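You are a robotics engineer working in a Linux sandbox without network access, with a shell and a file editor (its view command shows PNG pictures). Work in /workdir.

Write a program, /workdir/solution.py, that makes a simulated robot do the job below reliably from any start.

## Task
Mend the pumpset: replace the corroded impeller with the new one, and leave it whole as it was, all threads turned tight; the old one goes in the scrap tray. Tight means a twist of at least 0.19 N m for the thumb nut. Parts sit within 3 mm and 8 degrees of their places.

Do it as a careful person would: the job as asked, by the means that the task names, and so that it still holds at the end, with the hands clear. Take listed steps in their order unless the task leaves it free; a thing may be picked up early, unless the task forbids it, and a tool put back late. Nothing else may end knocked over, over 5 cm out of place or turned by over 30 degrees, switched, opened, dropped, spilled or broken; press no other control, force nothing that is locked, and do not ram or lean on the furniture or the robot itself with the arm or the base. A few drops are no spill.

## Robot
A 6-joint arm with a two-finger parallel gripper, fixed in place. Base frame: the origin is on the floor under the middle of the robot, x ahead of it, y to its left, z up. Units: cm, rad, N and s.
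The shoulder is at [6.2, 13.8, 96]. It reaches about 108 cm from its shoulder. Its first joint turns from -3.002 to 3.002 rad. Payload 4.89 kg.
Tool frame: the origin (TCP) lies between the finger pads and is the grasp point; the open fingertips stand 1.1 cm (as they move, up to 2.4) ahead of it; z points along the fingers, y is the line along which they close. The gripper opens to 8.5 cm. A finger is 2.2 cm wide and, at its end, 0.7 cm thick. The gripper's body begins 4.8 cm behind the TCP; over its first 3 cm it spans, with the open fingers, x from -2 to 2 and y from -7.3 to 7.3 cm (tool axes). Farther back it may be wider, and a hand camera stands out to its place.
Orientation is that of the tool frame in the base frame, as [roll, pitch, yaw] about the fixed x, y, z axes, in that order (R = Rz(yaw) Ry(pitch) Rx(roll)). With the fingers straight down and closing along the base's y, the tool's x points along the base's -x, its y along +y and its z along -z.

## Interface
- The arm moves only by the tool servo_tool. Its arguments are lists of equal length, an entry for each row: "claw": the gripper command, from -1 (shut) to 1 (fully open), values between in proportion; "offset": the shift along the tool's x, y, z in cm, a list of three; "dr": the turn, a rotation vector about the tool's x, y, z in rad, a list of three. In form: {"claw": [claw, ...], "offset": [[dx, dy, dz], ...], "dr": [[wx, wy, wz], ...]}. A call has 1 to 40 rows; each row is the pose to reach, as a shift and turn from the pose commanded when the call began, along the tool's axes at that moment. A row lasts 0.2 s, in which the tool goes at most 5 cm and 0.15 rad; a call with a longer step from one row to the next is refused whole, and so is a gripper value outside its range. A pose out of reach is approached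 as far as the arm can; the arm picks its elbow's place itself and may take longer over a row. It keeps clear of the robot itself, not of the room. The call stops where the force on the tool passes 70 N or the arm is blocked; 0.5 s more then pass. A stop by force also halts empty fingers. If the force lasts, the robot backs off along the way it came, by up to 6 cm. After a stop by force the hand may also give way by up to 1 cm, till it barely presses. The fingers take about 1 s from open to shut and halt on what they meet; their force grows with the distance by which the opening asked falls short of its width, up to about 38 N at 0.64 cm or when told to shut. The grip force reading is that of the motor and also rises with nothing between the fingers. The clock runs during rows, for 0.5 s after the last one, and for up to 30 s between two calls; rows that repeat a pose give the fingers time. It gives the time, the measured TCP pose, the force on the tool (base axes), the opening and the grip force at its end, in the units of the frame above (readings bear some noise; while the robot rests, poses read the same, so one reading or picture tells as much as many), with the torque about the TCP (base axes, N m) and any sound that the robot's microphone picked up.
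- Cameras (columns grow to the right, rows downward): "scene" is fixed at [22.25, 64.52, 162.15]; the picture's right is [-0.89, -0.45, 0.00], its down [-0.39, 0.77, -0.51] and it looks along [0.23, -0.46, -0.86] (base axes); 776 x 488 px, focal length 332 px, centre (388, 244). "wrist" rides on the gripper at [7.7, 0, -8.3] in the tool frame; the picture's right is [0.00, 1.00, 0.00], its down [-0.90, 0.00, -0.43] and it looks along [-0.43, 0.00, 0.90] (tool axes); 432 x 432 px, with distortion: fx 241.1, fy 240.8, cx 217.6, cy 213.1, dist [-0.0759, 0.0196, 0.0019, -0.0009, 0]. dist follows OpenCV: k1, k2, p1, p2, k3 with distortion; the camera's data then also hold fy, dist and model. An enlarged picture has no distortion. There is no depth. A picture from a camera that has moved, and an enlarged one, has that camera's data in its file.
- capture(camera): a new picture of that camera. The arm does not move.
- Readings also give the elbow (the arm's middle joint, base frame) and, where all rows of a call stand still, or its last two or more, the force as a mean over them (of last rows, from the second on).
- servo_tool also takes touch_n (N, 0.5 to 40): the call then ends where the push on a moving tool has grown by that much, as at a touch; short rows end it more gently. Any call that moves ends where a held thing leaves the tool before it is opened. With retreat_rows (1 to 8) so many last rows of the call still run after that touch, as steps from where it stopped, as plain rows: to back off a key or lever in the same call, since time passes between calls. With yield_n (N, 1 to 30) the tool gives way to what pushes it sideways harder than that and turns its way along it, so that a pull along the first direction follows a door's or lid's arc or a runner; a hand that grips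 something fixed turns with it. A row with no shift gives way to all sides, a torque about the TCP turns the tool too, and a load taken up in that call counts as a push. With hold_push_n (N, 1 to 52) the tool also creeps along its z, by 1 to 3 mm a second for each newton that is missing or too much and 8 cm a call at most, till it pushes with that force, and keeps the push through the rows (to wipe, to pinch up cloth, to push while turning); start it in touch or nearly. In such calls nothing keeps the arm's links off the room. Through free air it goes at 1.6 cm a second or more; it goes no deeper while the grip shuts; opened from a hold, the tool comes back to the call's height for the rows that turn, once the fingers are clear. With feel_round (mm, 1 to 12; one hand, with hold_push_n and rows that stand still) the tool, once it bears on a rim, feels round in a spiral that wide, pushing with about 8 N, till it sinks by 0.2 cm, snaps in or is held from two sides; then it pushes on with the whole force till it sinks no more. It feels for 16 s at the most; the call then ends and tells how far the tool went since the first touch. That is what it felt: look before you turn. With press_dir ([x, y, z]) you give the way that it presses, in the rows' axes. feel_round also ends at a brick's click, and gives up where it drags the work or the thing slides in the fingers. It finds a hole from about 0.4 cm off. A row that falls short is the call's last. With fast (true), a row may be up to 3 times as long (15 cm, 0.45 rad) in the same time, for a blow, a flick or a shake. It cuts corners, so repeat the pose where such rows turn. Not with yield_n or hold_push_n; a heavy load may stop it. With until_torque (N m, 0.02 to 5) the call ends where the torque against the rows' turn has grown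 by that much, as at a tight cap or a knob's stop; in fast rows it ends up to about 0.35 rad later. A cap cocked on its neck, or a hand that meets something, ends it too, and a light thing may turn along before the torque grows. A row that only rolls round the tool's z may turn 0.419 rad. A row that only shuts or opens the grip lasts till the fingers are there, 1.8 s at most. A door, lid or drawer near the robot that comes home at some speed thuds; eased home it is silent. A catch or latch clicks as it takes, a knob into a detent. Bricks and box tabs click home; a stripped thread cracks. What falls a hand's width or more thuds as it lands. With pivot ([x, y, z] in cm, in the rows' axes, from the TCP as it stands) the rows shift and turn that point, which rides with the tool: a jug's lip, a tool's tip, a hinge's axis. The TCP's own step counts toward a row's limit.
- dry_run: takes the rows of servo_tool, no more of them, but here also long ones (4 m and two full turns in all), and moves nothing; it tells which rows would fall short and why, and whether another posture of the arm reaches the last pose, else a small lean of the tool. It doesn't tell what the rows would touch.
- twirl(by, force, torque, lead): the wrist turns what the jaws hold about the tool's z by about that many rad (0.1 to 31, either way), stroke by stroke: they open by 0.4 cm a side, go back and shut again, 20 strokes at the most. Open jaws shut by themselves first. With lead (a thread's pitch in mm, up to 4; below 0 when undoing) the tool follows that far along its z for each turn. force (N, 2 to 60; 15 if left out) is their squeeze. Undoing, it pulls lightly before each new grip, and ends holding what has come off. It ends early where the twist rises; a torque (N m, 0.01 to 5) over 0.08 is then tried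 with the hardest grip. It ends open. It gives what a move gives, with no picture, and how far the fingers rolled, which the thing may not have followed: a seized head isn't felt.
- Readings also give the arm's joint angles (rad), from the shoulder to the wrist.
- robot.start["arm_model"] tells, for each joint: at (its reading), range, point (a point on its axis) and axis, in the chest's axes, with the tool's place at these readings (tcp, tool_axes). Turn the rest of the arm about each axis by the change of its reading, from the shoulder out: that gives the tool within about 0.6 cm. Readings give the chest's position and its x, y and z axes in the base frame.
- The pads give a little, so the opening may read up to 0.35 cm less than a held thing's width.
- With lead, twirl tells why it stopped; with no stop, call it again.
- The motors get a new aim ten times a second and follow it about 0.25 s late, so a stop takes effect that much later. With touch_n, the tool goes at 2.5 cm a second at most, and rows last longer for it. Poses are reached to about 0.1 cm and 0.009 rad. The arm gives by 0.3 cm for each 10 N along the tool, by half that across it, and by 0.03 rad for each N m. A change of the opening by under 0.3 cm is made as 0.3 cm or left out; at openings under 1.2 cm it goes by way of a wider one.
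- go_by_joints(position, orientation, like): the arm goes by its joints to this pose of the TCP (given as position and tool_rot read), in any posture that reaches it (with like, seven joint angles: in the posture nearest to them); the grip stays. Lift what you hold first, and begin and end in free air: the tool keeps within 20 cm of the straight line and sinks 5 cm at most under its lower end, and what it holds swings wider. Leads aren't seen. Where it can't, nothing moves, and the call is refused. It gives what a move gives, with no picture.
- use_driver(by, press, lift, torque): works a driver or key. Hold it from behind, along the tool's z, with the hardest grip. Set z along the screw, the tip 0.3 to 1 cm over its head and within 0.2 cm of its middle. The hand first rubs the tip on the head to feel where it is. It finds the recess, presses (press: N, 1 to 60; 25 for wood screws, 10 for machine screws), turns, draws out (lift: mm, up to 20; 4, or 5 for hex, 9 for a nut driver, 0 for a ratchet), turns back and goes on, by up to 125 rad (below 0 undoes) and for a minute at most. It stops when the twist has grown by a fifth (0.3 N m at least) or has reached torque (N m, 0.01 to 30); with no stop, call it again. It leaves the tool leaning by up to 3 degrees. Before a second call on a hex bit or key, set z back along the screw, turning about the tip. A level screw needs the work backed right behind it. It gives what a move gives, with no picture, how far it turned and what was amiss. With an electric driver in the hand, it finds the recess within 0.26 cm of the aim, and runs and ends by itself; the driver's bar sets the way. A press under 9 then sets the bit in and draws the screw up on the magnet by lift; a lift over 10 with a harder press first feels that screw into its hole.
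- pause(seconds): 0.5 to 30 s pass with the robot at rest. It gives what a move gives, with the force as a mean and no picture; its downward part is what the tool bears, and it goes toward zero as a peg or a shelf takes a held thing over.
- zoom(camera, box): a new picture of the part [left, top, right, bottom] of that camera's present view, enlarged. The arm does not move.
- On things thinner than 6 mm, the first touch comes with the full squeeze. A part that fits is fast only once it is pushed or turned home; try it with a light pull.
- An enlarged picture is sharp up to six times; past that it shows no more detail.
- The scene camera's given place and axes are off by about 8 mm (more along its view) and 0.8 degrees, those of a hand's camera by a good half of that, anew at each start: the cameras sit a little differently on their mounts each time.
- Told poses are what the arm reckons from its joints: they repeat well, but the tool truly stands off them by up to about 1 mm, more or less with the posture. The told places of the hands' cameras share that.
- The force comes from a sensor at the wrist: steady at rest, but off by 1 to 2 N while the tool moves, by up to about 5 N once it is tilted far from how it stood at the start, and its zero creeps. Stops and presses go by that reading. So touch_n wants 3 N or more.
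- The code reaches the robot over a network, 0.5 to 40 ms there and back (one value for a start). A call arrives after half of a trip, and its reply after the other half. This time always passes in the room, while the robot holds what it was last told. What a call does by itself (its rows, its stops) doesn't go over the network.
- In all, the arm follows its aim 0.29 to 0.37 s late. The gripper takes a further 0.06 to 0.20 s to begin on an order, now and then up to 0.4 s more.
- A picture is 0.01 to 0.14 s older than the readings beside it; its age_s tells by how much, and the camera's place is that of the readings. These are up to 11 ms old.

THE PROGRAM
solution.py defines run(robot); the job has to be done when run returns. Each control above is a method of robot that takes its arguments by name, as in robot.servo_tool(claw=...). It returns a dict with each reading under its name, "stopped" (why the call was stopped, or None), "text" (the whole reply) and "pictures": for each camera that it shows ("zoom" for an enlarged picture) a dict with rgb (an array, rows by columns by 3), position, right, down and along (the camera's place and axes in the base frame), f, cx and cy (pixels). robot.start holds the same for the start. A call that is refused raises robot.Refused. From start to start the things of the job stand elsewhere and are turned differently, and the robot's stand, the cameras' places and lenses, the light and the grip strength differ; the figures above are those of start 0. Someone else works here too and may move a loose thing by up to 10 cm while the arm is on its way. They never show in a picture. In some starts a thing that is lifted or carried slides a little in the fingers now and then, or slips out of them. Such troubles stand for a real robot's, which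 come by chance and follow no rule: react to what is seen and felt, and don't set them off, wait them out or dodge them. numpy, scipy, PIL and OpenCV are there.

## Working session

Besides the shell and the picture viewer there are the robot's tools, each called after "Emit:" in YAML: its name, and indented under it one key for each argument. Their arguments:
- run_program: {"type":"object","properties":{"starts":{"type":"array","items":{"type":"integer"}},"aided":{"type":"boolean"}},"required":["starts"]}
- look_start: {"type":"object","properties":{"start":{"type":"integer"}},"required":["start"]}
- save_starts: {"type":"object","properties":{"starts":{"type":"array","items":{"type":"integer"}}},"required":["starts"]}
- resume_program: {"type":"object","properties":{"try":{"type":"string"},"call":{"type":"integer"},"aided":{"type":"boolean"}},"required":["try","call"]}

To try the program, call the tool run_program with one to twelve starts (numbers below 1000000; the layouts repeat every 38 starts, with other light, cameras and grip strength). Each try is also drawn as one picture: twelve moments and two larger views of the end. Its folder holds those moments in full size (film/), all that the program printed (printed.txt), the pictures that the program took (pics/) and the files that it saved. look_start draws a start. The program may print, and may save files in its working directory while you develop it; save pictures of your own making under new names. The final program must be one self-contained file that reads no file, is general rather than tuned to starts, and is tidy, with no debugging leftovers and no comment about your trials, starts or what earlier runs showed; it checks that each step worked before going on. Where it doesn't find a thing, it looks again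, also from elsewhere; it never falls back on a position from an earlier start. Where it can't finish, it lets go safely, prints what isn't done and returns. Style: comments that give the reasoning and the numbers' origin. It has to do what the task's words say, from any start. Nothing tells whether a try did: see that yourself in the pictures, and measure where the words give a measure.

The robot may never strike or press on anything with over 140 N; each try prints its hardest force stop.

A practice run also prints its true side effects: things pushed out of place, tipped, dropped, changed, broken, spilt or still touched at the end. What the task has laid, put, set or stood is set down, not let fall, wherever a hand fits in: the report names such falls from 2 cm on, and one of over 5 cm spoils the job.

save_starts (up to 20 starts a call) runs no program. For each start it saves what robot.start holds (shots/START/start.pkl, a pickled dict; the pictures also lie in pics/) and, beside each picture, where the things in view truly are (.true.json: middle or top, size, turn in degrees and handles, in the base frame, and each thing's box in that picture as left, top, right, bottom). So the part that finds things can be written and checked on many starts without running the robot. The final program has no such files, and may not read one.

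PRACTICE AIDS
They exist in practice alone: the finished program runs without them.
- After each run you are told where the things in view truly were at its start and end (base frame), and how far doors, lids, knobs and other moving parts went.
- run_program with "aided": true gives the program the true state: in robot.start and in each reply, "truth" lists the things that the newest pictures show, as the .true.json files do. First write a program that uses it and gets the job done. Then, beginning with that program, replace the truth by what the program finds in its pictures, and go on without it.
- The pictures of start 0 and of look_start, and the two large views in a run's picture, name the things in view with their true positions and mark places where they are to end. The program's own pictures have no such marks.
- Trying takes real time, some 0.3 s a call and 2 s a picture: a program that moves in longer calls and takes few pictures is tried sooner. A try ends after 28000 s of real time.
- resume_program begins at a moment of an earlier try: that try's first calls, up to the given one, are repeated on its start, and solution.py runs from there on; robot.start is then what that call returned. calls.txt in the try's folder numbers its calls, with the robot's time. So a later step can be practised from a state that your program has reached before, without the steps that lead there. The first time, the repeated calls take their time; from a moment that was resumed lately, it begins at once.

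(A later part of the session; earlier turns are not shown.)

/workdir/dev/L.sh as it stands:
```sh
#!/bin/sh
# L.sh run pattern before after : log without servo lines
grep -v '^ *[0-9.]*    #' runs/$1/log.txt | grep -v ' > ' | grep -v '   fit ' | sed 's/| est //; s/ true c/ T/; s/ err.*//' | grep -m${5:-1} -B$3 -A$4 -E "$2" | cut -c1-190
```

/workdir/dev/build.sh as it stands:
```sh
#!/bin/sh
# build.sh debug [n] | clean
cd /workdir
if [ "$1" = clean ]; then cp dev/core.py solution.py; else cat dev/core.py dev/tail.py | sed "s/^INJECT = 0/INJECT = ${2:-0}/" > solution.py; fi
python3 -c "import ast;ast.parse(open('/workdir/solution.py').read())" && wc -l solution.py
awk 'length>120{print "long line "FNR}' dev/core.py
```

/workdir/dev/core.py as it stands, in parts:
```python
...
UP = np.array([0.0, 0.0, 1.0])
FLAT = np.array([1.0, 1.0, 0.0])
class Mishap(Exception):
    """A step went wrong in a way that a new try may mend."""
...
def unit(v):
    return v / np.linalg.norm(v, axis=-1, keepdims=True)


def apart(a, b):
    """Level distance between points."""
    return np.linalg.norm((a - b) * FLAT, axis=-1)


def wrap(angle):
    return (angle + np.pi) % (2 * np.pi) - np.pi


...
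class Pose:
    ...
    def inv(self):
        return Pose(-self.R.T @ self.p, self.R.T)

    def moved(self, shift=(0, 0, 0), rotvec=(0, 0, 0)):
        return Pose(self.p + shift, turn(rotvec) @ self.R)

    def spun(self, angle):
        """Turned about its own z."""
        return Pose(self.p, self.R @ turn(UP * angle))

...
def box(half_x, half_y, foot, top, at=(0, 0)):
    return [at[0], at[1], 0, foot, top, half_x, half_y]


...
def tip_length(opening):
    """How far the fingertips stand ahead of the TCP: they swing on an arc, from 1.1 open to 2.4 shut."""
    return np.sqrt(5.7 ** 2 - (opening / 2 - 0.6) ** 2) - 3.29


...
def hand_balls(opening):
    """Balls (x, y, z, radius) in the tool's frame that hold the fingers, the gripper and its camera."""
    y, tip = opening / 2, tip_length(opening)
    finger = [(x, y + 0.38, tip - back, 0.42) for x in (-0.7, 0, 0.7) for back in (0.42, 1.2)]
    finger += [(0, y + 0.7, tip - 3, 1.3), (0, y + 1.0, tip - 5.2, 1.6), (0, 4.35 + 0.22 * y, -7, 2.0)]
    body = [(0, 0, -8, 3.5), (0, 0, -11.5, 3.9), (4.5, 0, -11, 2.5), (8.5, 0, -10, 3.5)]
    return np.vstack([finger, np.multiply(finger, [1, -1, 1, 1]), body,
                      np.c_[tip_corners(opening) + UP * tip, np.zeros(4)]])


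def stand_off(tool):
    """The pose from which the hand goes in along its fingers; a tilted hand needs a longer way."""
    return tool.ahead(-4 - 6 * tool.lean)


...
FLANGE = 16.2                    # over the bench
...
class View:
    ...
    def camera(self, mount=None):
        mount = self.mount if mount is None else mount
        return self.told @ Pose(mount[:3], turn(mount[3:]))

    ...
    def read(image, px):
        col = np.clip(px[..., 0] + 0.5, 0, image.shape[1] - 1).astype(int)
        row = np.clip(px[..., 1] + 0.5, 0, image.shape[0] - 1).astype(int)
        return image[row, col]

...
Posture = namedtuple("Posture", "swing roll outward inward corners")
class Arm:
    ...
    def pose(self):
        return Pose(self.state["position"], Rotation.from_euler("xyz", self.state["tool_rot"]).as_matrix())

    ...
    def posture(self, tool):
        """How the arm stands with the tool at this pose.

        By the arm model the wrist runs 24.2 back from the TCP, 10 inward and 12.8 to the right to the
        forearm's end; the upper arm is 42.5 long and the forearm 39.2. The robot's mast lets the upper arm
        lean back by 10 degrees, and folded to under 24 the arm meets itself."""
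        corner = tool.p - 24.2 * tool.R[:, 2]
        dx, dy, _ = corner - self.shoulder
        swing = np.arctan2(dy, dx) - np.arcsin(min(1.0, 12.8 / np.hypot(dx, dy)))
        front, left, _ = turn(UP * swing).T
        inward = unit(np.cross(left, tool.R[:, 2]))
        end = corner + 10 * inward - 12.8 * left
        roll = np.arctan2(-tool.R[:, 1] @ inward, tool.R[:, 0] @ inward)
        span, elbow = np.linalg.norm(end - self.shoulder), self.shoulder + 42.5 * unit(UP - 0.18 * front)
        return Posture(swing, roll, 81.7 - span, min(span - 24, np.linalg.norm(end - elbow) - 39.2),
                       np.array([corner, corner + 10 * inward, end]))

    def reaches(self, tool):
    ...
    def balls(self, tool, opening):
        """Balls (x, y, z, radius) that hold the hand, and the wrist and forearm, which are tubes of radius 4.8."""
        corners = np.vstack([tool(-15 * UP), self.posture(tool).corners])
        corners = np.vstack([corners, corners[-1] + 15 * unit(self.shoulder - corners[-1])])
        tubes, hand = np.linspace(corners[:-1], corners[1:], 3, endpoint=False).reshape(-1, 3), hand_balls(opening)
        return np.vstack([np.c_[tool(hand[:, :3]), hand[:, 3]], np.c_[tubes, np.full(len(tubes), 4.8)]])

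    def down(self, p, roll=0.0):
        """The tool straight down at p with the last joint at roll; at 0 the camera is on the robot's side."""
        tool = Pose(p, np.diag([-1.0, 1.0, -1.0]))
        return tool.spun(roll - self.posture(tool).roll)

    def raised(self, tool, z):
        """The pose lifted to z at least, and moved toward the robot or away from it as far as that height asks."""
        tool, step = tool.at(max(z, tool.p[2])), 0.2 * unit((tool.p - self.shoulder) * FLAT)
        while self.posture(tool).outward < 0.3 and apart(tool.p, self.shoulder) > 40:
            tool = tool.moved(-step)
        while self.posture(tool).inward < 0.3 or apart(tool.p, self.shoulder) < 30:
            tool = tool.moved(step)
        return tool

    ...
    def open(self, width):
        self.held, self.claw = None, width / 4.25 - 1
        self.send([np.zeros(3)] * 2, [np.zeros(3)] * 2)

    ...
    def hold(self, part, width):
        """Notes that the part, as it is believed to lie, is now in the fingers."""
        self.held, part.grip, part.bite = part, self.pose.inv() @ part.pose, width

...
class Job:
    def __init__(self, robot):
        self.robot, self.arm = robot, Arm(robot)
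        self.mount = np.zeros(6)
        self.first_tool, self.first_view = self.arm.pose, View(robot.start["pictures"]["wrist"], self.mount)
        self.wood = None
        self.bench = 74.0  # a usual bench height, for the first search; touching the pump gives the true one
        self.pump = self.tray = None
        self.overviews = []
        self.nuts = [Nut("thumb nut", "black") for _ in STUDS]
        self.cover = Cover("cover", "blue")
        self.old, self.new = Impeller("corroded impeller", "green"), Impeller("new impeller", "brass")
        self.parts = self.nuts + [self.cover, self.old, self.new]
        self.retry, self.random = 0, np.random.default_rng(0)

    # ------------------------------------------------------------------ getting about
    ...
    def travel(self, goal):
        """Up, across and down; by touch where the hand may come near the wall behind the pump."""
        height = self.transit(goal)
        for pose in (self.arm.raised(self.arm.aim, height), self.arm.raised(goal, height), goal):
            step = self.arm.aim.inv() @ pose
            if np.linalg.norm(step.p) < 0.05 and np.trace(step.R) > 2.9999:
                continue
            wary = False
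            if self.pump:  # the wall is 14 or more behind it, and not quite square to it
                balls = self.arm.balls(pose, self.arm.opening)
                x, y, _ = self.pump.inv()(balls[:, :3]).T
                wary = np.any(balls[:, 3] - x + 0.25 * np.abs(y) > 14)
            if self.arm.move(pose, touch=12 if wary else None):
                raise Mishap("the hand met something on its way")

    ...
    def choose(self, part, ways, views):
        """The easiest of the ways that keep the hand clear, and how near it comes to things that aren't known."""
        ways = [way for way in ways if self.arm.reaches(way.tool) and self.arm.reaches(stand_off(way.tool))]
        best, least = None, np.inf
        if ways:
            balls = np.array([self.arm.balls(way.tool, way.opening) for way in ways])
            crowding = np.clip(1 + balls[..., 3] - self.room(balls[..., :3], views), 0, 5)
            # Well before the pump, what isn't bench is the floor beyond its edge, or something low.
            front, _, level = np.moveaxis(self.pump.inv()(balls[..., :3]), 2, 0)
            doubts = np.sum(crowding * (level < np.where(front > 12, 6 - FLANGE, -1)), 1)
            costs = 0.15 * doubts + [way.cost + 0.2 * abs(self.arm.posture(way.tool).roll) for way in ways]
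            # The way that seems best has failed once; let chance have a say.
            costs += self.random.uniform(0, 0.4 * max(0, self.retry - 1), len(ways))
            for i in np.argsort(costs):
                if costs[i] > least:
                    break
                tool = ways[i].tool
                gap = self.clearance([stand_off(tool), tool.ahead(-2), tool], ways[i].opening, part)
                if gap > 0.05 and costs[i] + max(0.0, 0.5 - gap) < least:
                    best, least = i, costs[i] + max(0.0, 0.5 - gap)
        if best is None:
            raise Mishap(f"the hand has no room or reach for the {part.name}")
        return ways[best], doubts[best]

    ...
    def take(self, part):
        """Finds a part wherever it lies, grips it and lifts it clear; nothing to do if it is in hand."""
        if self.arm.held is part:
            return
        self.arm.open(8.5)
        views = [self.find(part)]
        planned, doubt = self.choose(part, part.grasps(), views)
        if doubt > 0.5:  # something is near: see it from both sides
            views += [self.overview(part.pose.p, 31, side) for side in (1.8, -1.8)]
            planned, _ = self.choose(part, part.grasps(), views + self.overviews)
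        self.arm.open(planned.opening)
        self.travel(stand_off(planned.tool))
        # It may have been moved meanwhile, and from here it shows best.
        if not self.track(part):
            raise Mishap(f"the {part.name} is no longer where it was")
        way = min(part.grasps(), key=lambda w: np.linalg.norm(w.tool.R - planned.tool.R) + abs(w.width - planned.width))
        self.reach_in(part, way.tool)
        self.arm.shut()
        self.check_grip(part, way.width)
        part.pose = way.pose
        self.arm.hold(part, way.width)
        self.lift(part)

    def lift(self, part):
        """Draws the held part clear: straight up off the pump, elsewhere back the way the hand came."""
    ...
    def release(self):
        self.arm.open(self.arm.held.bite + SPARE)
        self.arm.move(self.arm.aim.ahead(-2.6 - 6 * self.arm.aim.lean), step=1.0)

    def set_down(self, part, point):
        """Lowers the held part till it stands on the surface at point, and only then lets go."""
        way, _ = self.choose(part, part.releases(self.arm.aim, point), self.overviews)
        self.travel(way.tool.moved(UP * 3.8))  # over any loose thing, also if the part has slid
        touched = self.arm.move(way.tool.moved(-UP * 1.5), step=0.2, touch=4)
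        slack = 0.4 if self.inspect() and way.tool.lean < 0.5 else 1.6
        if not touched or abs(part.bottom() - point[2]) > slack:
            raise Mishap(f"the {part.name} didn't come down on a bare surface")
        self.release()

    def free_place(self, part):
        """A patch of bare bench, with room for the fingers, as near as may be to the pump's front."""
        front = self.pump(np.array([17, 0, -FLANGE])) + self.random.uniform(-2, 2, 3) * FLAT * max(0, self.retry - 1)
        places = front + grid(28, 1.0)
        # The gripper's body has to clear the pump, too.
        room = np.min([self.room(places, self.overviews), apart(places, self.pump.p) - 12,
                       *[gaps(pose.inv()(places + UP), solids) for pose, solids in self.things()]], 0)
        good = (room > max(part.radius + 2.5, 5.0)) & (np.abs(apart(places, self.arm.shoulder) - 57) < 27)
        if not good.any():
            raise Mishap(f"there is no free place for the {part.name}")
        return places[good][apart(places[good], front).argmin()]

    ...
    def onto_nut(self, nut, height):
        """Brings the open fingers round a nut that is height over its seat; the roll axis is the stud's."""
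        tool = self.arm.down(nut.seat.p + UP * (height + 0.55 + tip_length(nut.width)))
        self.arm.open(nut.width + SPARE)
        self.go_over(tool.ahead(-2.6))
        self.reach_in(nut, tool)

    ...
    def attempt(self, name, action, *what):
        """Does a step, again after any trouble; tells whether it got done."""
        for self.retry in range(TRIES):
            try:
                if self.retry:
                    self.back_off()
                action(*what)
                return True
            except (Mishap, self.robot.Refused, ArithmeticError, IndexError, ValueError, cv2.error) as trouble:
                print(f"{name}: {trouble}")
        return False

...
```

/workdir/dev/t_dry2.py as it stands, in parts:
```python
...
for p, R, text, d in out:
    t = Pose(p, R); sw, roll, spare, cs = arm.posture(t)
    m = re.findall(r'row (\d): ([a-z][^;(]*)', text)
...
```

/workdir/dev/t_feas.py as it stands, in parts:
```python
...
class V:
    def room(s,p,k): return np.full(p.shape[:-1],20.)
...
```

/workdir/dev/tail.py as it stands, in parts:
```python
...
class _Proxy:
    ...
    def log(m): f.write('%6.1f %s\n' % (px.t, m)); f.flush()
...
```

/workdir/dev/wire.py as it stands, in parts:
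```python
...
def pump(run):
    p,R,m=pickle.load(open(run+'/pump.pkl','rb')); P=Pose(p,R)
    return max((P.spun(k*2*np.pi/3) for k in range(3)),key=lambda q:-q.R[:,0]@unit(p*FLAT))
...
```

View /workdir/runs/021_start6/film.png

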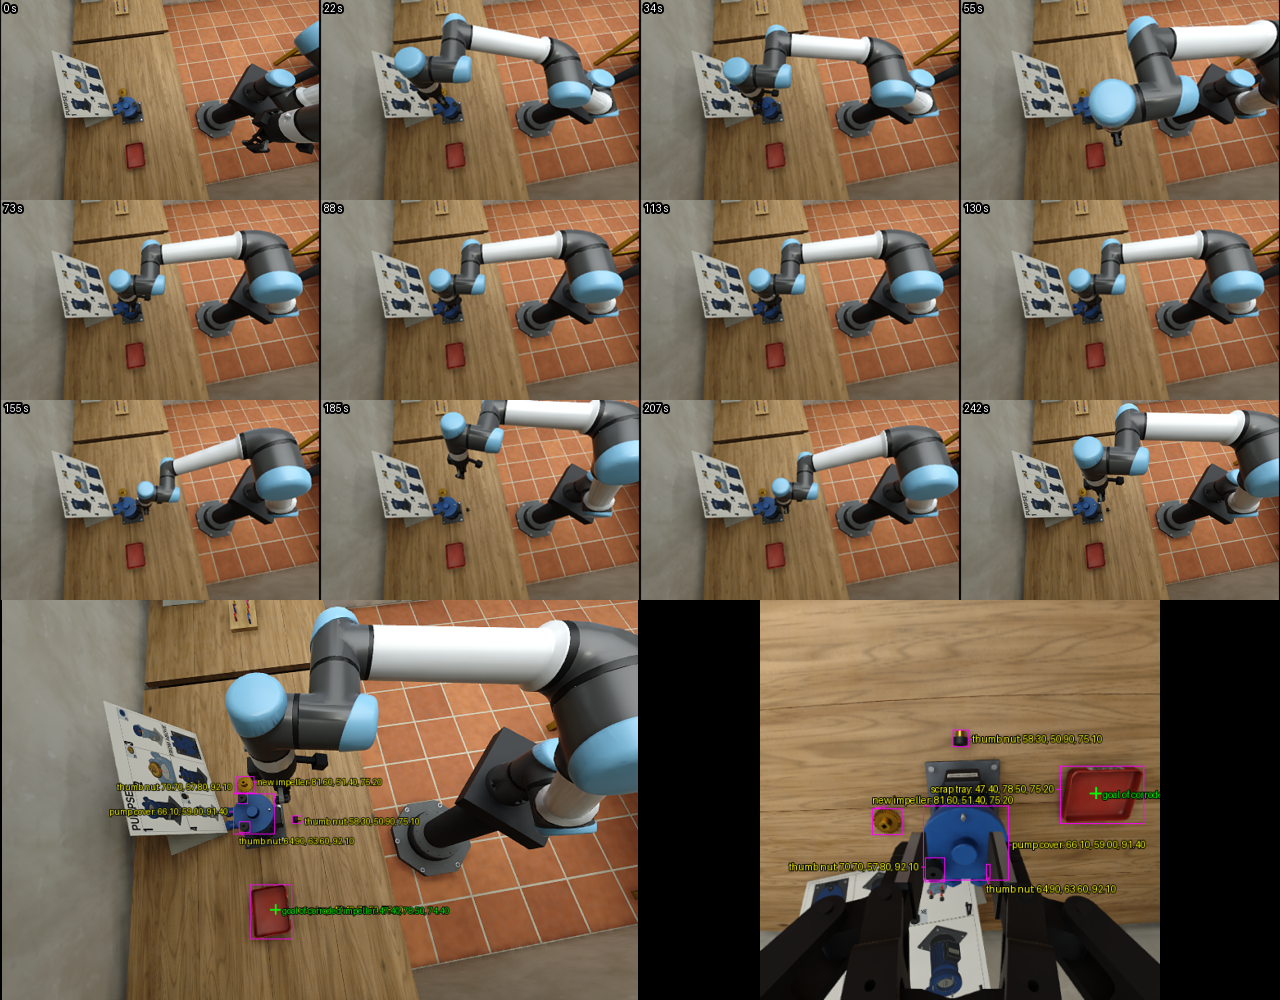

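```bash
cd /workdir && sed -i 's/sw, roll, spare, cs = arm.posture(t)/sw, roll, spare, _, cs = arm.posture(t)/' dev/t_dry2.py && python3 dev/t_dry2.py | sed -n '/small span/,$p'; python3 - <<'EOF'
import cv2, glob, numpy as np
def crop(p, x, y, h):
    im = cv2.imread(p); c = im[max(0,y-h):y+h, max(0,x-h):x+h]
    c = np.clip((c / 255.) ** 0.6 * 255, 0, 255).astype(np.uint8)
    return cv2.resize(c, (420, 420), interpolation=cv2.INTER_CUBIC)
d = '/workdir/runs/021_start6/film/'
cv2.imwrite('/workdir/dev/m.jpg', np.hstack([crop(d+'09_185s.png', 285, 115, 55), crop(d+'08_155s.png', 285, 205, 55), crop(d+'00_0s.png', 560, 250, 80)]))
EOF
```

```text
small span, el<104
bad 1 el 27 D 7 zl -0.16 zf 0.90 roll -0.9 swing 22 corner 16
bad 1 el 17 D 7 zl -0.28 zf 0.73 roll 0.5 swing 26 corner 17
bad 1 el 101 D 8 zl -0.65 zf 0.44 roll -0.3 swing 47 corner 19
bad 1 el 92 D 10 zl 0.00 zf 0.00 roll 1.4 swing 6 corner 23
bad 1 el 90 D 12 zl 0.00 zf 0.00 roll -1.0 swing 15 corner 24
bad 1 el 90 D 12 zl 0.00 zf 0.00 roll 1.9 swing -15 corner 24
bad 1 el -44 D 12 zl -0.04 zf 0.91 roll 2.8 swing 34 corner 11
bad 1 el -79 D 12 zl 0.77 zf 0.15 roll -1.1 swing -30 corner 10
bad 1 el 89 D 12 zl 0.00 zf 0.00 roll 0.8 swing -7 corner 25
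bad 1 el 84 D 13 zl 0.45 zf 0.64 roll -0.5 swing 15 corner 23
bad 1 el -47 D 14 zl 0.52 zf 0.75 roll 1.1 swing -5 corner 6
bad 1 el 47 D 14 zl 0.08 zf 0.78 roll -2.6 swing 18 corner 23
bad 1 el -65 D 15 zl 0.91 zf 0.05 roll -1.7 swing -38 corner 10
bad 1 el 56 D 15 zl -0.47 zf 0.31 roll -0.3 swing 24 corner 27
bad 0 el 85 D 16 zl 0.00 zf 0.00 roll 1.5 swing 14 corner 28
bad 0 el 61 D 16 zl -0.71 zf 0.33 roll -0.7 swing 45 corner 28
bad 1 el 91 D 17 zl 0.52 zf -0.75 roll -0.7 swing -64 corner 24
bad 0 el 87 D 17 zl 0.28 zf -0.49 roll 0.5 swing -4 corner 27
bad 0 el 84 D 17 zl 0.00 zf 0.00 roll 1.3 swing 10 corner 29
bad 0 el 84 D 17 zl 0.91 zf 0.04 roll 1.3 swing -39 corner 29
bad 0 el 101 D 17 zl 0.78 zf 0.09 roll -1.4 swing 7 corner 27
bad 0 el 97 D 18 zl 0.56 zf -0.07 roll 1.9 swing 18 corner 28
bad 0 el 90 D 18 zl 0.56 zf 0.09 roll 2.0 swing 12 corner 29
bad 0 el 72 D 18 zl 0.56 zf -0.10 roll -2.4 swing 27 corner 31
bad 0 el 75 D 18 zl -0.13 zf 0.55 roll -0.7 swing 14 corner 29
bad 0 el 64 D 19 zl 0.75 zf -0.24 roll 1.3 swing 21 corner 31
bad 0 el 95 D 19 zl 0.22 zf 0.20 roll -1.0 swing 41 corner 30
bad 0 el 46 D 19 zl -0.77 zf 0.16 roll 2.9 swing 89 corner 31
bad 0 el 100 D 20 zl -0.26 zf 0.50 roll -1.5 swing 37 corner 28
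bad 0 el 43 D 20 zl 0.75 zf 0.24 roll -2.5 swing -2 corner 31
bad 0 el 102 D 21 zl 0.00 zf 0.00 roll 1.4 swing 53 corner 30
bad 0 el 61 D 21 zl -0.53 zf 0.20 roll 2.0 swing 30 corner 33
bad 0 el 89 D 21 zl 0.56 zf -0.01 roll 2.2 swing -17 corner 32
bad 0 el 84 D 21 zl -0.06 zf -0.29 roll -1.1 swing 11 corner 33
bad 1 el -38 D 21 zl 0.46 zf 0.79 roll 2.0 swing 32 corner 3
bad 0 el 41 D 22 zl -0.81 zf 0.43 roll 0.0 swing 90 corner 30
bad 0 el 79 D 22 zl 0.00 zf 0.00 roll 0.6 swing -3 corner 34
bad 1 el 10 D 23 zl 0.00 zf 0.91 roll 1.5 swing 15 corner 21
bad 0 el 80 D 23 zl 0.72 zf 0.56 roll 2.4 swing 14 corner 31
bad 0 el 97 D 23 zl 0.00 zf 0.00 roll -2.5 swing 22 corner 33
bad 0 el 63 D 24 zl 0.58 zf -0.71 roll 0.1 swing -4 corner 32
bad 0 el 96 D 24 zl 0.00 zf 0.00 roll 0.8 swing 0 corner 33
bad 0 el 91 D 24 zl 0.19 zf 0.53 roll 2.6 swing 18 corner 33
bad 0 el 77 D 24 zl 0.00 zf 0.00 roll -1.6 swing 50 corner 36
bad 0 el 57 D 25 zl -0.53 zf 0.57 roll 2.5 swing 53 corner 34
bad 0 el 74 D 25 zl 0.39 zf 0.68 roll -0.6 swing 9 corner 34
bad 0 el 95 D 25 zl -0.27 zf -0.13 roll -1.8 swing 16 corner 34
bad 0 el 94 D 25 zl 0.00 zf 0.00 roll -2.0 swing 8 corner 35
bad 0 el 93 D 26 zl 0.00 zf 0.00 roll 1.5 swing 22 corner 35
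```

View /workdir/dev/m.jpg

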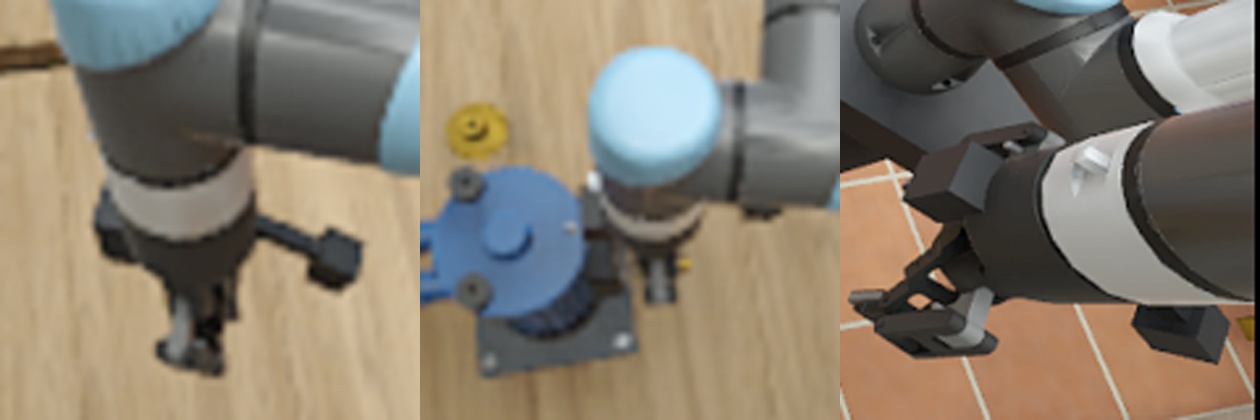

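View /workdir/runs/021_start15/film.png

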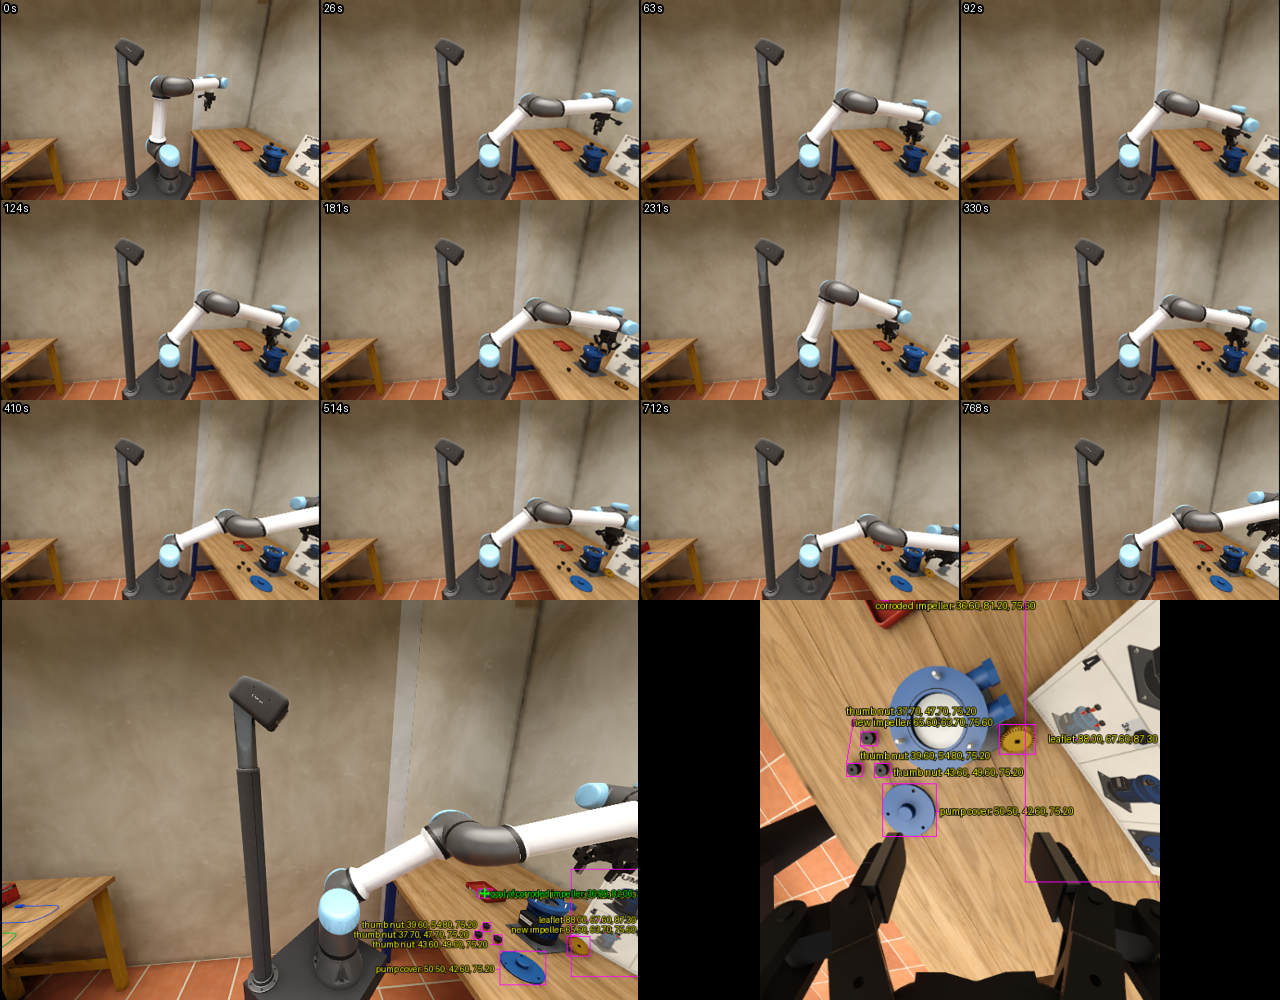

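```bash
cd /workdir && grep -E "< choose|stopped in" runs/021_start15/log.txt | awk '$1>520' | sed 's/| est.*//' | cut -c1-150; sh dev/L.sh 021_start1 "taken straight" 75 0 1 | grep -E 'choose|set_down|inspect' | cut -c1-170
```

```text
 526.2 < choose [Way(P(66.04 62.81 77.08 y96.4 l-52.2) w5.9 c13.42 roll 1.74 skew 169) 3.967] 
 539.5 < choose [Way(P(65.95 63.22 77.08 y107.2 l-13.1) w5.9 c10.41 roll 1.86 skew 148) 7.580] 
 559.6    #244 rows 10 {'touch_n': 12} p [66.47, 62.03, 86.18] F [0.8, -0.6, 1.3] M [0.03, 0.06, 0.04] w 6.83 j6 1.83 stopped in row 8: the force on t
 577.7 < choose [Way(P(65.98 63.02 77.27 y-76.1 l-27.5) w5.9 c12.62 roll -1.34 skew 165) 12.871] 
 590.8 < choose [Way(P(65.93 63.20 77.13 y107.1 l-13.1) w5.9 c10.40 roll 1.86 skew 148) 7.607] 
 610.7    #264 rows 10 {'touch_n': 12} p [66.38, 62.17, 86.25] F [0.6, -0.2, 1.3] M [-0.02, 0.04, 0.05] w 6.83 j6 1.84 stopped in row 8: the force on 
 628.9 < choose [Way(P(66.05 62.75 77.03 y96.4 l-52.2) w5.9 c13.42 roll 1.74 skew 169) 4.082] 
 641.9 < choose [Way(P(65.96 63.15 77.03 y107.1 l-13.1) w5.9 c10.42 roll 1.86 skew 148) 7.682] 
 661.8    #284 rows 10 {'touch_n': 12} p [66.49, 61.97, 86.19] F [1.0, -0.2, 1.9] M [-0.01, 0.02, 0.04] w 6.83 j6 1.84 stopped in row 8: the force on 
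 679.7 < choose [Way(P(66.02 62.82 77.05 y96.4 l-52.2) w5.9 c13.42 roll 1.74 skew 169) 3.913] 
 692.8 < choose [Way(P(65.93 63.23 77.06 y107.1 l-13.1) w5.9 c10.42 roll 1.86 skew 148) 7.854] 
 712.3    #304 rows 10 {'touch_n': 12} p [66.34, 62.04, 86.25] F [1.0, -0.5, 2.5] M [-0.04, 0.11, 0.07] w 6.83 j6 1.83 stopped in row 8: the force on 
 730.1 < choose [Way(P(66.02 62.96 77.22 y-78.2 l-35.6) w5.9 c13.70 roll -1.36 skew 174) 9.077] 
 743.1 < choose [Way(P(65.95 63.22 77.08 y107.0 l-13.1) w5.9 c10.41 roll 1.86 skew 148) 7.595] 
 763.0    #324 rows 10 {'touch_n': 12} p [66.45, 62.13, 86.26] F [1.8, -0.3, 2.3] M [0.0, 0.17, 0.04] w 6.83 j6 1.84 stopped in row 8: the force on th
 960.2 < choose [Way(P(41.20 22.27 77.29 y149.8 l-43.0) w2.5 c9.22 roll 1.01 skew 137) 0.000] P(41.85 21.89 77.00 y41.6 l-0.5) T[42.0, 22.0, 75.2] y151.0 t180
 984.3 < inspect True P(37.69 24.39 81.50 y41.5 l-0.4) T[37.8, 24.4, 80.3] y151.0 t180
 984.3 < choose [Way(P(36.61 20.05 76.89 y-179.8 l-25.8) w2.5 c11.66 roll 0.15 skew 137) 0.386] P(37.69 24.39 81.50 y41.5 l-0.4) T[37.8, 24.4, 80.3] y151.0 t180
 998.6 < inspect True P(36.45 20.09 76.06 y83.4 l-68.6) T[35.4, 20.1, 75.6] y-177.0 t111
1002.5 < set_down  P(36.45 20.09 76.06 y83.4 l-68.6) T[36.9, 19.8, 75.1] y-39.0 t67
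1013.5 < choose [Way(P(36.29 19.87 77.09 y-166.3 l-13.8) w2.5 c0.94 roll 0.15 skew 67) 0.000] P(38.00 19.84 74.71 y98.1 l67.2) T[36.9, 19.8, 75.1] y-39.0 t67
1033.1 < inspect True P(37.66 20.72 78.61 y98.9 l66.8) T[36.7, 20.5, 79.1] y-41.0 t67
1033.1 < choose [Way(P(34.78 21.45 76.55 y-68.8 l-65.9) w2.5 c0.06 roll -0.71 skew 66) 1.052] P(37.66 20.72 78.61 y98.9 l66.8) T[36.7, 20.5, 79.1] y-41.0 t67
1049.0 < inspect True P(35.34 20.09 74.26 y-170.2 l1.0) T[35.5, 20.0, 75.2] y75.0 t1
1053.4 < set_down  P(35.34 20.09 74.26 y-170.2 l1.0) T[35.6, 20.0, 75.2] y75.0 t0
1066.8 < choose [Way(P(35.69 20.03 77.12 y-165.0 l-8.6) w2.5 c-0.80 roll -0.03 skew 9) 0.000] P(35.53 19.99 74.21 y-170.8 l0.0) T[35.6, 20.0, 75.2] y75.0 t0
1083.6 < inspect True P(35.96 20.07 77.52 y-171.0 l0.0) T[36.1, 20.1, 78.7] y75.0 t0
1083.6 < choose [Way(P(35.59 20.06 76.88 y-165.0 l-8.6) w2.5 c0.00 roll -0.03 skew 9) 0.000] P(35.96 20.07 77.52 y-171.0 l0.0) T[36.1, 20.1, 78.7] y75.0 t0
1094.3 < inspect True P(35.48 20.05 74.06 y-171.0 l0.1) T[35.6, 20.0, 75.2] y76.0 t0
1097.5 < set_down  P(35.48 20.05 74.06 y-171.0 l0.1) T[35.6, 20.0, 75.2] y76.0 t0
1104.8 < choose [Way(P(35.71 20.04 77.17 y-165.0 l-8.6) w2.5 c-0.80 roll -0.03 skew 9) 0.000] P(35.55 20.00 74.26 y-171.1 l0.0) T[35.6, 20.0, 75.2] y76.0 t0
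1121.7 < inspect True P(36.01 20.10 77.54 y-171.1 l0.0) T[36.1, 20.1, 78.7] y76.0 t0
1121.7 < choose [Way(P(35.61 20.06 76.87 y-165.0 l-8.6) w2.5 c0.00 roll -0.03 skew 9) 0.000] P(36.01 20.10 77.54 y-171.1 l0.0) T[36.1, 20.1, 78.7] y76.0 t0
1132.4 < inspect True P(35.46 19.97 74.05 y-171.1 l0.1) T[35.6, 20.0, 75.2] y76.0 t0
1135.9 < set_down  P(35.46 19.97 74.05 y-171.1 l0.1) T[35.6, 20.0, 75.2] y76.0 t0
1142.9 < choose [Way(P(35.70 19.99 77.17 y-165.0 l-8.6) w2.5 c-0.80 roll -0.03 skew 9) 0.000] P(35.54 19.95 74.26 y-171.0 l0.0) T[35.6, 20.0, 75.2] y76.0 t0
1158.4 < inspect True P(35.97 20.13 77.50 y-171.2 l0.2) T[36.1, 20.1, 78.7] y77.0 t0
1158.4 < choose [Way(P(35.55 20.04 76.92 y-165.0 l-8.7) w2.5 c0.00 roll -0.03 skew 9) 0.000] P(35.97 20.13 77.50 y-171.2 l0.2) T[36.1, 20.1, 78.7] y77.0 t0
1169.2 < inspect True P(35.42 20.00 74.03 y-171.2 l0.3) T[35.5, 20.0, 75.2] y77.0 t0
1172.8 < set_down  P(35.42 20.00 74.03 y-171.2 l0.3) T[35.5, 20.0, 75.2] y77.0 t0
```

```bash
cd /workdir && python3 - <<'EOF'
s = open('dev/core.py').read()
def rep(a, b, n=1):
    global s
    assert s.count(a) == n, (a, s.count(a))
    s = s.replace(a, b)
rep('''hold the fingers, the gripper and its camera."""''', '''hold the fingers, the gripper, its camera and its back box."""''')
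rep('''    finger += [(0, y + 0.7, tip - 3, 1.3), (0, y + 1.0, tip - 5.2, 1.6), (0, 4.35 + 0.22 * y, -7, 2.0)]
    body = [(0, 0, -8, 3.5), (0, 0, -11.5, 3.9), (4.5, 0, -11, 2.5), (8.5, 0, -10, 3.5)]
''', '''    finger += [(0, y + 0.7, tip - 3, 1.3), (0, y + 1.0, tip - 5.2, 1.7), (0, 4.35 + 0.22 * y, -6.8, 2.3)]
    body = [(0, 0, -8, 3.5), (0, 0, -11.5, 3.9), (4.5, 0, -11, 2.5), (8.5, 0, -10, 3.5), (-4.6, 0, -10, 3.0)]
''')
rep('''        lean back by 10 degrees, and folded to under 24 the arm meets itself."""''',
    '''        lean back by 10 degrees, and with the wrist under 29 from its axis the arm meets itself."""''')
rep('''        span, elbow = np.linalg.norm(end - self.shoulder), self.shoulder + 42.5 * unit(UP - 0.18 * front)
        return Posture(swing, roll, 81.7 - span, min(span - 24, np.linalg.norm(end - elbow) - 39.2),
                       np.array([corner, corner + 10 * inward, end]))
''', '''        elbow = self.shoulder + 42.5 * unit(UP - 0.18 * front)  # as far back as it may be
        return Posture(swing, roll, 81.7 - np.linalg.norm(end - self.shoulder),
                       min(np.hypot(dx, dy) - 29, np.linalg.norm(end - elbow) - 39.2),
                       np.array([corner, corner + 10 * inward, end]))
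''')
rep('''        while self.posture(tool).inward < 0.3 or apart(tool.p, self.shoulder) < 30:''', '''        while self.posture(tool).inward < 0.3:''')
rep('''(np.abs(apart(places, self.arm.shoulder) - 57) < 27)''', '''(np.abs(apart(places, self.arm.shoulder) - 60) < 24)''')
rep('''        """Up, across and down; by touch where the hand may come near the wall behind the pump."""''',
    '''        """Up, across and down; by touch down to the bench, and where the hand may come near the wall."""''')
rep('''            if self.pump:  # the wall is 14 or more behind it, and not quite square to it
''', '''            if self.pump:  # the wall is 14 or more behind the pump, and not quite square to it
''')
rep('''                wary = np.any(balls[:, 3] - x + 0.25 * np.abs(y) > 14)
''', '''                wary = pose.p[2] < self.pump.p[2] or np.any(balls[:, 3] - x + 0.25 * np.abs(y) > 14)
''')
rep('''            # The way that seems best has failed once; let chance have a say.
            costs += self.random.uniform(0, 0.4 * max(0, self.retry - 1), len(ways))
''', '''            for tool in self.failed:  # whatever was in its way is likely still there
                costs += [4 * np.exp(-np.sum((way.tool.R - tool.R) ** 2) - apart(way.tool.p, tool.p) / 5)
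                          for way in ways]
''')
rep('''        self.retry, self.random = 0, np.random.default_rng(0)
''', '''        self.retry, self.failed = 0, []  # the tries of the present step, and the hand's poses that came to nothing
''')
rep('''        self.arm.open(planned.opening)
        self.travel(stand_off(planned.tool))
''', '''        self.failed.append(planned.tool)
        self.arm.open(planned.opening)
        self.travel(stand_off(planned.tool))
''')
rep('''        self.arm.hold(part, way.width)
        self.lift(part)
''', '''        self.arm.hold(part, way.width)
        self.lift(part)
        self.failed.pop()
''')
rep('''        self.travel(way.tool.moved(UP * 3.8))  # over any loose thing, also if the part has slid
''', '''        self.failed.append(way.tool)
        self.travel(way.tool.moved(UP * 3.8))  # over any loose thing, also if the part has slid
''')
rep('''            raise Mishap(f"the {part.name} didn't come down on a bare surface")
        self.release()
''', '''            raise Mishap(f"the {part.name} didn't come down on a bare surface")
        self.failed.pop()
        self.release()
''')
rep('''        front = self.pump(np.array([17, 0, -FLANGE])) + self.random.uniform(-2, 2, 3) * FLAT * max(0, self.retry - 1)
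''', '''        front = self.pump(np.array([17, 0, -FLANGE]))
''')
rep('''        room = np.min([self.room(places, self.overviews), apart(places, self.pump.p) - 12,
''', '''        room = np.min([self.room(places, self.overviews), apart(places, self.pump.p) - 12,
                       *[apart(places, tool.p) + 2 for tool in self.failed],
''')
rep('''        """Does a step, again after any trouble; tells whether it got done."""
''', '''        """Does a step, again after any trouble; tells whether it got done."""
        self.failed = []
''')
open('dev/core.py', 'w').write(s)
EOF
sh dev/build.sh debug 3; grep -n 'random' dev/core.py; python3 dev/t_feas.py n '(6.6,7.5,9,12)' 5
```

```text
1446 solution.py
1 0 r6.6 5/5 r7.5 4/4 r9 5/5 r12 5/5
1 67 r6.6 5/5 r7.5 3/3 r9 4/4 r12 5/5
1 90 r6.6 4/4 r7.5 5/5 r9 4/4 r12 5/5
1 180 r6.6 5/5 r7.5 3/4[169] r9 4/5[-152] r12 5/5
6 0 r6.6 5/5 r7.5 1/3[-173, 169] r9 3/5[-173, 179] r12 4/5[-170]
6 67 r6.6 4/5[130] r7.5 3/5[-152, -167] r9 4/5[-163] r12 5/5
6 90 r6.6 3/3 r7.5 4/5[-172] r9 5/5 r12 5/5
6 180 r6.6 3/4[-168] r7.5 1/3[-156, -156] r9 4/5[167] r12 5/5
19 0 r6.6 3/5[174, -155] r7.5 5/5 r9 5/5 r12 5/5
19 67 r6.6 1/5[119, 117, 152, -122] r7.5 3/3 r9 4/4 r12 5/5
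19 90 r6.6 3/4[160] r7.5 0/3[170, 177, 132] r9 5/5 r12 5/5
19 180 r6.6 3/4[128] r7.5 3/4[-179] r9 4/5[167] r12 5/5
```

```bash
cd /workdir && grep -B14 -A12 -m1 'fingers met' runs/021_start20/log.txt | sed 's/| est //; s/ true c/ T/; s/ err.*//' | cut -c1-200; echo; sh dev/L.sh 018_start23 'no longer' 6 8 1;  sh dev/L.sh 018_start27 'no longer' 3 3 1; sh dev/L.sh 018_start31 'no longer' 3 3 1
```

```text
1531.5    #741 rows 4  p [70.6, 43.75, 93.73] F [-3.3, -0.1, 0.6] M [-0.1, -0.16, 0.41] w 2.4 j6 -0.40  
1532.8    #742 rows 2  p [70.66, 43.71, 93.75] F [0.8, 0.2, 0.3] M [-0.04, 0.06, 0.04] w 3.36 j6 -0.39  
1534.6    #743 rows 5  p [70.65, 43.69, 96.33] F [0.6, 0.0, -0.5] M [-0.02, 0.03, 0.04] w 3.36 j6 -0.39  
1534.6 < tighten  P(70.64 43.72 90.90 y-164.9 l0.3) T[70.6, 43.7, 92.1] y160.0 t0
1534.6 > tighten [thumb nut]
1535.7    #744 rows 2  p [70.66, 43.7, 96.33] F [0.8, -0.1, -0.5] M [0.01, 0.04, 0.04] w 3.36 j6 -0.39  
1535.7    # transit 97.3 
1537.0    #745 rows 3  p [70.64, 43.71, 97.24] F [0.7, -0.6, -0.2] M [0.08, 0.04, 0.04] w 3.36 j6 -0.39  
1538.8    #746 rows 5  p [64.87, 49.51, 97.25] F [0.8, -0.5, 0.4] M [0.06, 0.06, 0.05] w 3.36 j6 -0.00  
1540.1    #747 rows 3  p [64.85, 49.51, 96.33] F [0.6, 0.5, 0.9] M [-0.08, 0.03, 0.03] w 3.36 j6 -0.01  
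1540.1 > reach_in [thumb nut P(64.86 49.45 93.77 y-149.6 l-0.0)]
1541.4    #748 rows 3  p [64.85, 49.51, 96.33] F [0.5, 0.1, 0.6] M [-0.04, 0.02, 0.04] w 3.36 j6 -0.01  
1542.7    #749 rows 3  p [64.94, 49.43, 96.33] F [0.2, 0.0, 0.3] M [-0.02, -0.01, 0.06] w 3.36 j6 -0.01  
1544.9    #750 rows 9 {'touch_n': 6} p [64.91, 49.44, 94.19] F [1.2, -0.6, 0.3] M [0.07, 0.13, 0.06] w 3.36 j6 -0.01 stopped in row 8: the force on the tool changed by as much as was asked; the comman
1544.9 ! reach_in Mishap('the fingers met something on the way to the thumb nut')
1544.9 ! tighten Mishap('the fingers met something on the way to the thumb nut')
1544.9    TRUTH [('new impeller', [66.1, 44.9, 90.4], 0), ('pump cover', [66.1, 45.0, 91.4], 0), ('thumb nut', [70.6, 43.7, 92.1], 0), ('thumb nut', [64.9, 49.5, 92.1], 0), ('thumb nut', [62.8, 41.6, 
1544.9 > back_off []
1547.5    #751 rows 9 {'touch_n': 30} p [64.92, 49.45, 97.21] F [0.3, -0.3, 0.3] M [0.03, -0.02, 0.03] w 3.36 j6 -0.01  
1547.5 < back_off 
1547.5 > tighten [thumb nut]
1548.6    #752 rows 2  p [64.92, 49.45, 97.2] F [0.5, -0.3, 0.5] M [0.03, 0.01, 0.03] w 3.36 j6 -0.01  
1549.9    #753 rows 3  p [64.85, 49.4, 96.4] F [0.5, -0.5, 1.2] M [0.06, 0.02, 0.04] w 3.36 j6 -0.01  
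1549.9 > reach_in [thumb nut P(64.86 49.45 93.77 y-149.6 l-0.0)]
1551.2    #754 rows 3  p [64.85, 49.4, 96.4] F [0.7, -0.6, 1.0] M [0.08, 0.06, 0.04] w 3.36 j6 -0.01  
1552.6    #755 rows 3  p [64.86, 49.46, 96.36] F [0.4, -0.2, 0.9] M [0.03, 0.01, 0.07] w 3.36 j6 -0.01  
1555.1    #756 rows 9 {'touch_n': 6} p [64.91, 49.56, 93.86] F [0.6, 1.7, 3.4] M [0.0, -0.07, 0.09] w 3.36 j6 -0.01  

 462.3 < press  P(62.56 48.48 89.21 y-44.8 l0.0) T[62.6, 48.5, 90.4] y135.0 t0
 462.3 < fit_new 
 467.0 < track True P(58.52 28.50 73.97 y-150.1 l0.0) T[58.6, 28.5, 75.2] y-60.0 t0
 467.0 < find view P(58.52 28.50 73.97 y-150.1 l0.0) T[58.6, 28.5, 75.2] y-60.0 t0
 467.0 < choose [Way(P(58.52 28.50 77.33 y-165.0 l-0.0) w3.3 c-0.65 roll 0.02 skew 0) 0.000] P(58.52 28.50 73.97 y-150.1 l0.0) T[58.6, 28.5, 75.2] y-60.0 t0
 473.7 < track False P(58.52 28.50 73.97 y-150.1 l0.0) T[53.5, 23.7, 75.2] y-58.0 t0
 473.7 ! take Mishap('the cover is no longer where it was')
 473.7 ! fetch Mishap('the cover is no longer where it was')
 473.7 ! fit_cover Mishap('the cover is no longer where it was')
 473.7    TRUTH [('new impeller', [62.6, 48.5, 90.4], 0), ('pump cover', [53.5, 23.7, 75.2], 0), ('thumb nut', [50.6, 36.5, 75.2], 0), ('thumb nut', [48.5, 30.5, 75.2], 0), ('thumb nut', [44
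 476.8 < back_off 
 481.9 < track False P(58.52 28.50 73.97 y-150.1 l0.0) T[53.5, 23.7, 75.2] y-58.0 t0
 481.9 < spot True P(53.44 23.77 73.96 y-148.3 l0.0) T[53.5, 23.7, 75.2] y-58.0 t0
 485.5 < track True P(53.46 23.77 73.96 y-148.3 l0.0) T[53.5, 23.7, 75.2] y-58.0 t0
 485.5 < find view P(53.46 23.77 73.96 y-148.3 l0.0) T[53.5, 23.7, 75.2] y-58.0 t0
 449.8 < find view P(41.62 38.75 74.03 y-149.7 l0.0) T[41.6, 38.6, 75.2] y-60.0 t0
 449.8 < choose [Way(P(41.62 38.75 77.39 y-150.0 l-0.0) w3.3 c-0.65 roll 0.06 skew 0) 0.000] P(41.62 38.75 74.03 y-149.7 l0.0) T[41.6, 38.6, 75.2] y-60.0 t0
 456.3 < track False P(41.62 38.75 74.03 y-149.7 l0.0) T[43.7, 30.8, 75.2] y-61.0 t0
 456.3 ! take Mishap('the cover is no longer where it was')
 456.3 ! fetch Mishap('the cover is no longer where it was')
 456.3 ! fit_cover Mishap('the cover is no longer where it was')
 456.3    TRUTH [('new impeller', [55.5, 62.6, 90.4], 0), ('pump cover', [43.7, 30.8, 75.2], 0), ('thumb nut', [43.7, 49.6, 75.2], 0), ('thumb nut', [37.6, 47.7, 75.2], 0), ('thumb nut', [48
 484.0 < find view P(44.56 35.32 74.01 y-134.7 l0.0) T[44.7, 35.4, 75.2] y-45.0 t0
 484.0 < choose [Way(P(44.56 35.32 77.37 y-150.0 l-0.0) w3.3 c-0.65 roll -0.03 skew 0) 0.000] P(44.56 35.32 74.01 y-134.7 l0.0) T[44.7, 35.4, 75.2] y-45.0 t0
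 490.9 < track False P(44.56 35.32 74.01 y-134.7 l0.0) T[36.3, 38.6, 75.2] y-44.0 t0
 490.9 ! take Mishap('the cover is no longer where it was')
 490.9 ! fetch Mishap('the cover is no longer where it was')
 490.9 ! fit_cover Mishap('the cover is no longer where it was')
 490.9    TRUTH [('new impeller', [62.6, 55.5, 90.4], 0), ('pump cover', [36.3, 38.6, 75.2], 0), ('thumb nut', [50.4, 43.3, 75.2], 0), ('thumb nut', [44.3, 45.4, 75.2], 0), ('thumb nut', [54
```

```bash
cd /workdir && python3 - <<'EOF'
import glob, re, numpy as np
rows = []
for f in sorted(glob.glob('runs/018_*/log.txt') + glob.glob('runs/021_*/log.txt')):
    L = open(f).read().split('\n')
    for i, l in enumerate(L):
        m = re.search(r'> reach_in \[thumb nut P\(([-\d.]+) ([-\d.]+) ([-\d.]+)', l)
        if m and float(m[3]) > 90:
            for k in L[i:i+5]:
                n = re.search(r"touch_n': 6} p (\[.*?\]) F (\[.*?\])", k)
                if n:
                    p, F = np.array(eval(n[1])), np.array(eval(n[2])); d = p - [float(x) for x in m.groups()]
                    rows.append((np.linalg.norm(F), f[5:16], l[:7], d.round(2), F, 'stop' in k)); break
print(len(rows))
for r in sorted(rows, key=lambda r: -r[0] - 9 * r[5])[:8]: print(*r[1:])
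EOF
grep -E 'measure_pump|  pump P' runs/021_start20/log.txt | cut -c1-220; grep -E '< (press|height)' runs/021_start20/log.txt | tail -12 | cut -c1-170
```

```text
144
021_start20 1540.1  [ 0.05 -0.01  0.42] [ 1.2 -0.6  0.3] True
021_start32  717.1  [ 0.07 -0.01 -0.03] [ 3.1  1.3 -2.7] False
021_start20 1549.9  [0.05 0.11 0.09] [0.6 1.7 3.4] False
021_start32 1068.5  [0.03 0.11 0.1 ] [-0.3  2.7  2.3] False
021_start20  330.3  [0.01 0.05 0.02] [0.1 1.4 3. ] False
021_start29 1165.3  [-0.01  0.02  0.07] [1.5 2.3 1.3] False
018_start30  652.6  [ 0.03  0.01 -0.01] [-1.3 -1.3  1.2] False
018_start30  853.1  [0.04 0.01 0.05] [-1.7 -0.9  0.8] False
   0.0 > measure_pump []
  42.6 < measure_pump 
  42.6    pump P(66.09 44.91 90.15 y-134.8 l0.0) mount [ 6.472e-01 -1.374e-01 -3.970e-01  1.090e-02 -2.000e-04  1.100e-03] | est P(66.09 44.91 90.15 y-134.8 l0.0) true c[66.1, 44.9, 91.4] y-45.0 t0 err [-0.01, 0.01, -0.0
 692.3 < height inf | est P(56.12 30.95 111.00 y5.2 l0.1) true c[51.2, 35.9, 75.2] y115.0 t0 err [4.92, -4.94, 37.0]
 788.1 < height inf | est P(62.71 41.58 94.18 y45.1 l0.2) true c[51.2, 35.9, 75.2] y115.0 t0 err [11.51, 5.68, 20.18]
 882.1 < height 0.597 | est P(62.77 41.60 91.45 y15.2 l0.6) true c[62.8, 41.6, 92.7] y86.0 t0 err [-0.04, 0.01, -0.05]
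 965.6 < height 0.028 | est P(62.77 41.59 90.88 y15.1 l0.7) true c[62.8, 41.6, 92.1] y86.0 t0 err [-0.04, 0.01, -0.02]
 965.6 < height inf | est P(51.19 35.90 74.02 y70.1 l0.1) true c[51.2, 35.9, 75.2] y115.0 t0 err [-0.01, -0.0, 0.02]
 988.0 < height inf | est P(51.23 35.92 94.92 y70.3 l0.2) true c[62.8, 41.6, 92.1] y86.0 t0 err [-11.57, -5.68, 4.02]
1077.5 < height inf
1175.3 < height 0.640
1257.0 < height 0.045
1257.0 < height inf
1404.6 < height 0.666 | est P(64.85 49.46 91.52 y75.1 l0.5) true c[64.9, 49.5, 92.7] y7.0 t0 err [-0.05, -0.04, 0.02]
1491.2 < height 0.063 | est P(64.85 49.45 90.91 y75.2 l0.3) true c[64.9, 49.5, 92.1] y13.0 t0 err [-0.05, -0.05, 0.01]
```

```bash
cd /workdir && python3 - <<'EOF'
s = open('dev/core.py').read()
a = '''        tool = self.arm.down(nut.seat.p + UP * (height + 0.55 + tip_length(nut.width)))
'''
assert s.count(a) == 1
s = s.replace(a, a + '''        x, y, _ = tool.inv()(self.pump.p)
        tool = tool.spun(wrap(2 * np.arctan2(y, x)) / 2)  # so that no finger has to come down beside the boss
''')
open('dev/core.py', 'w').write(s)
EOF
sh dev/build.sh debug 3
```

```text
1448 solution.py
```

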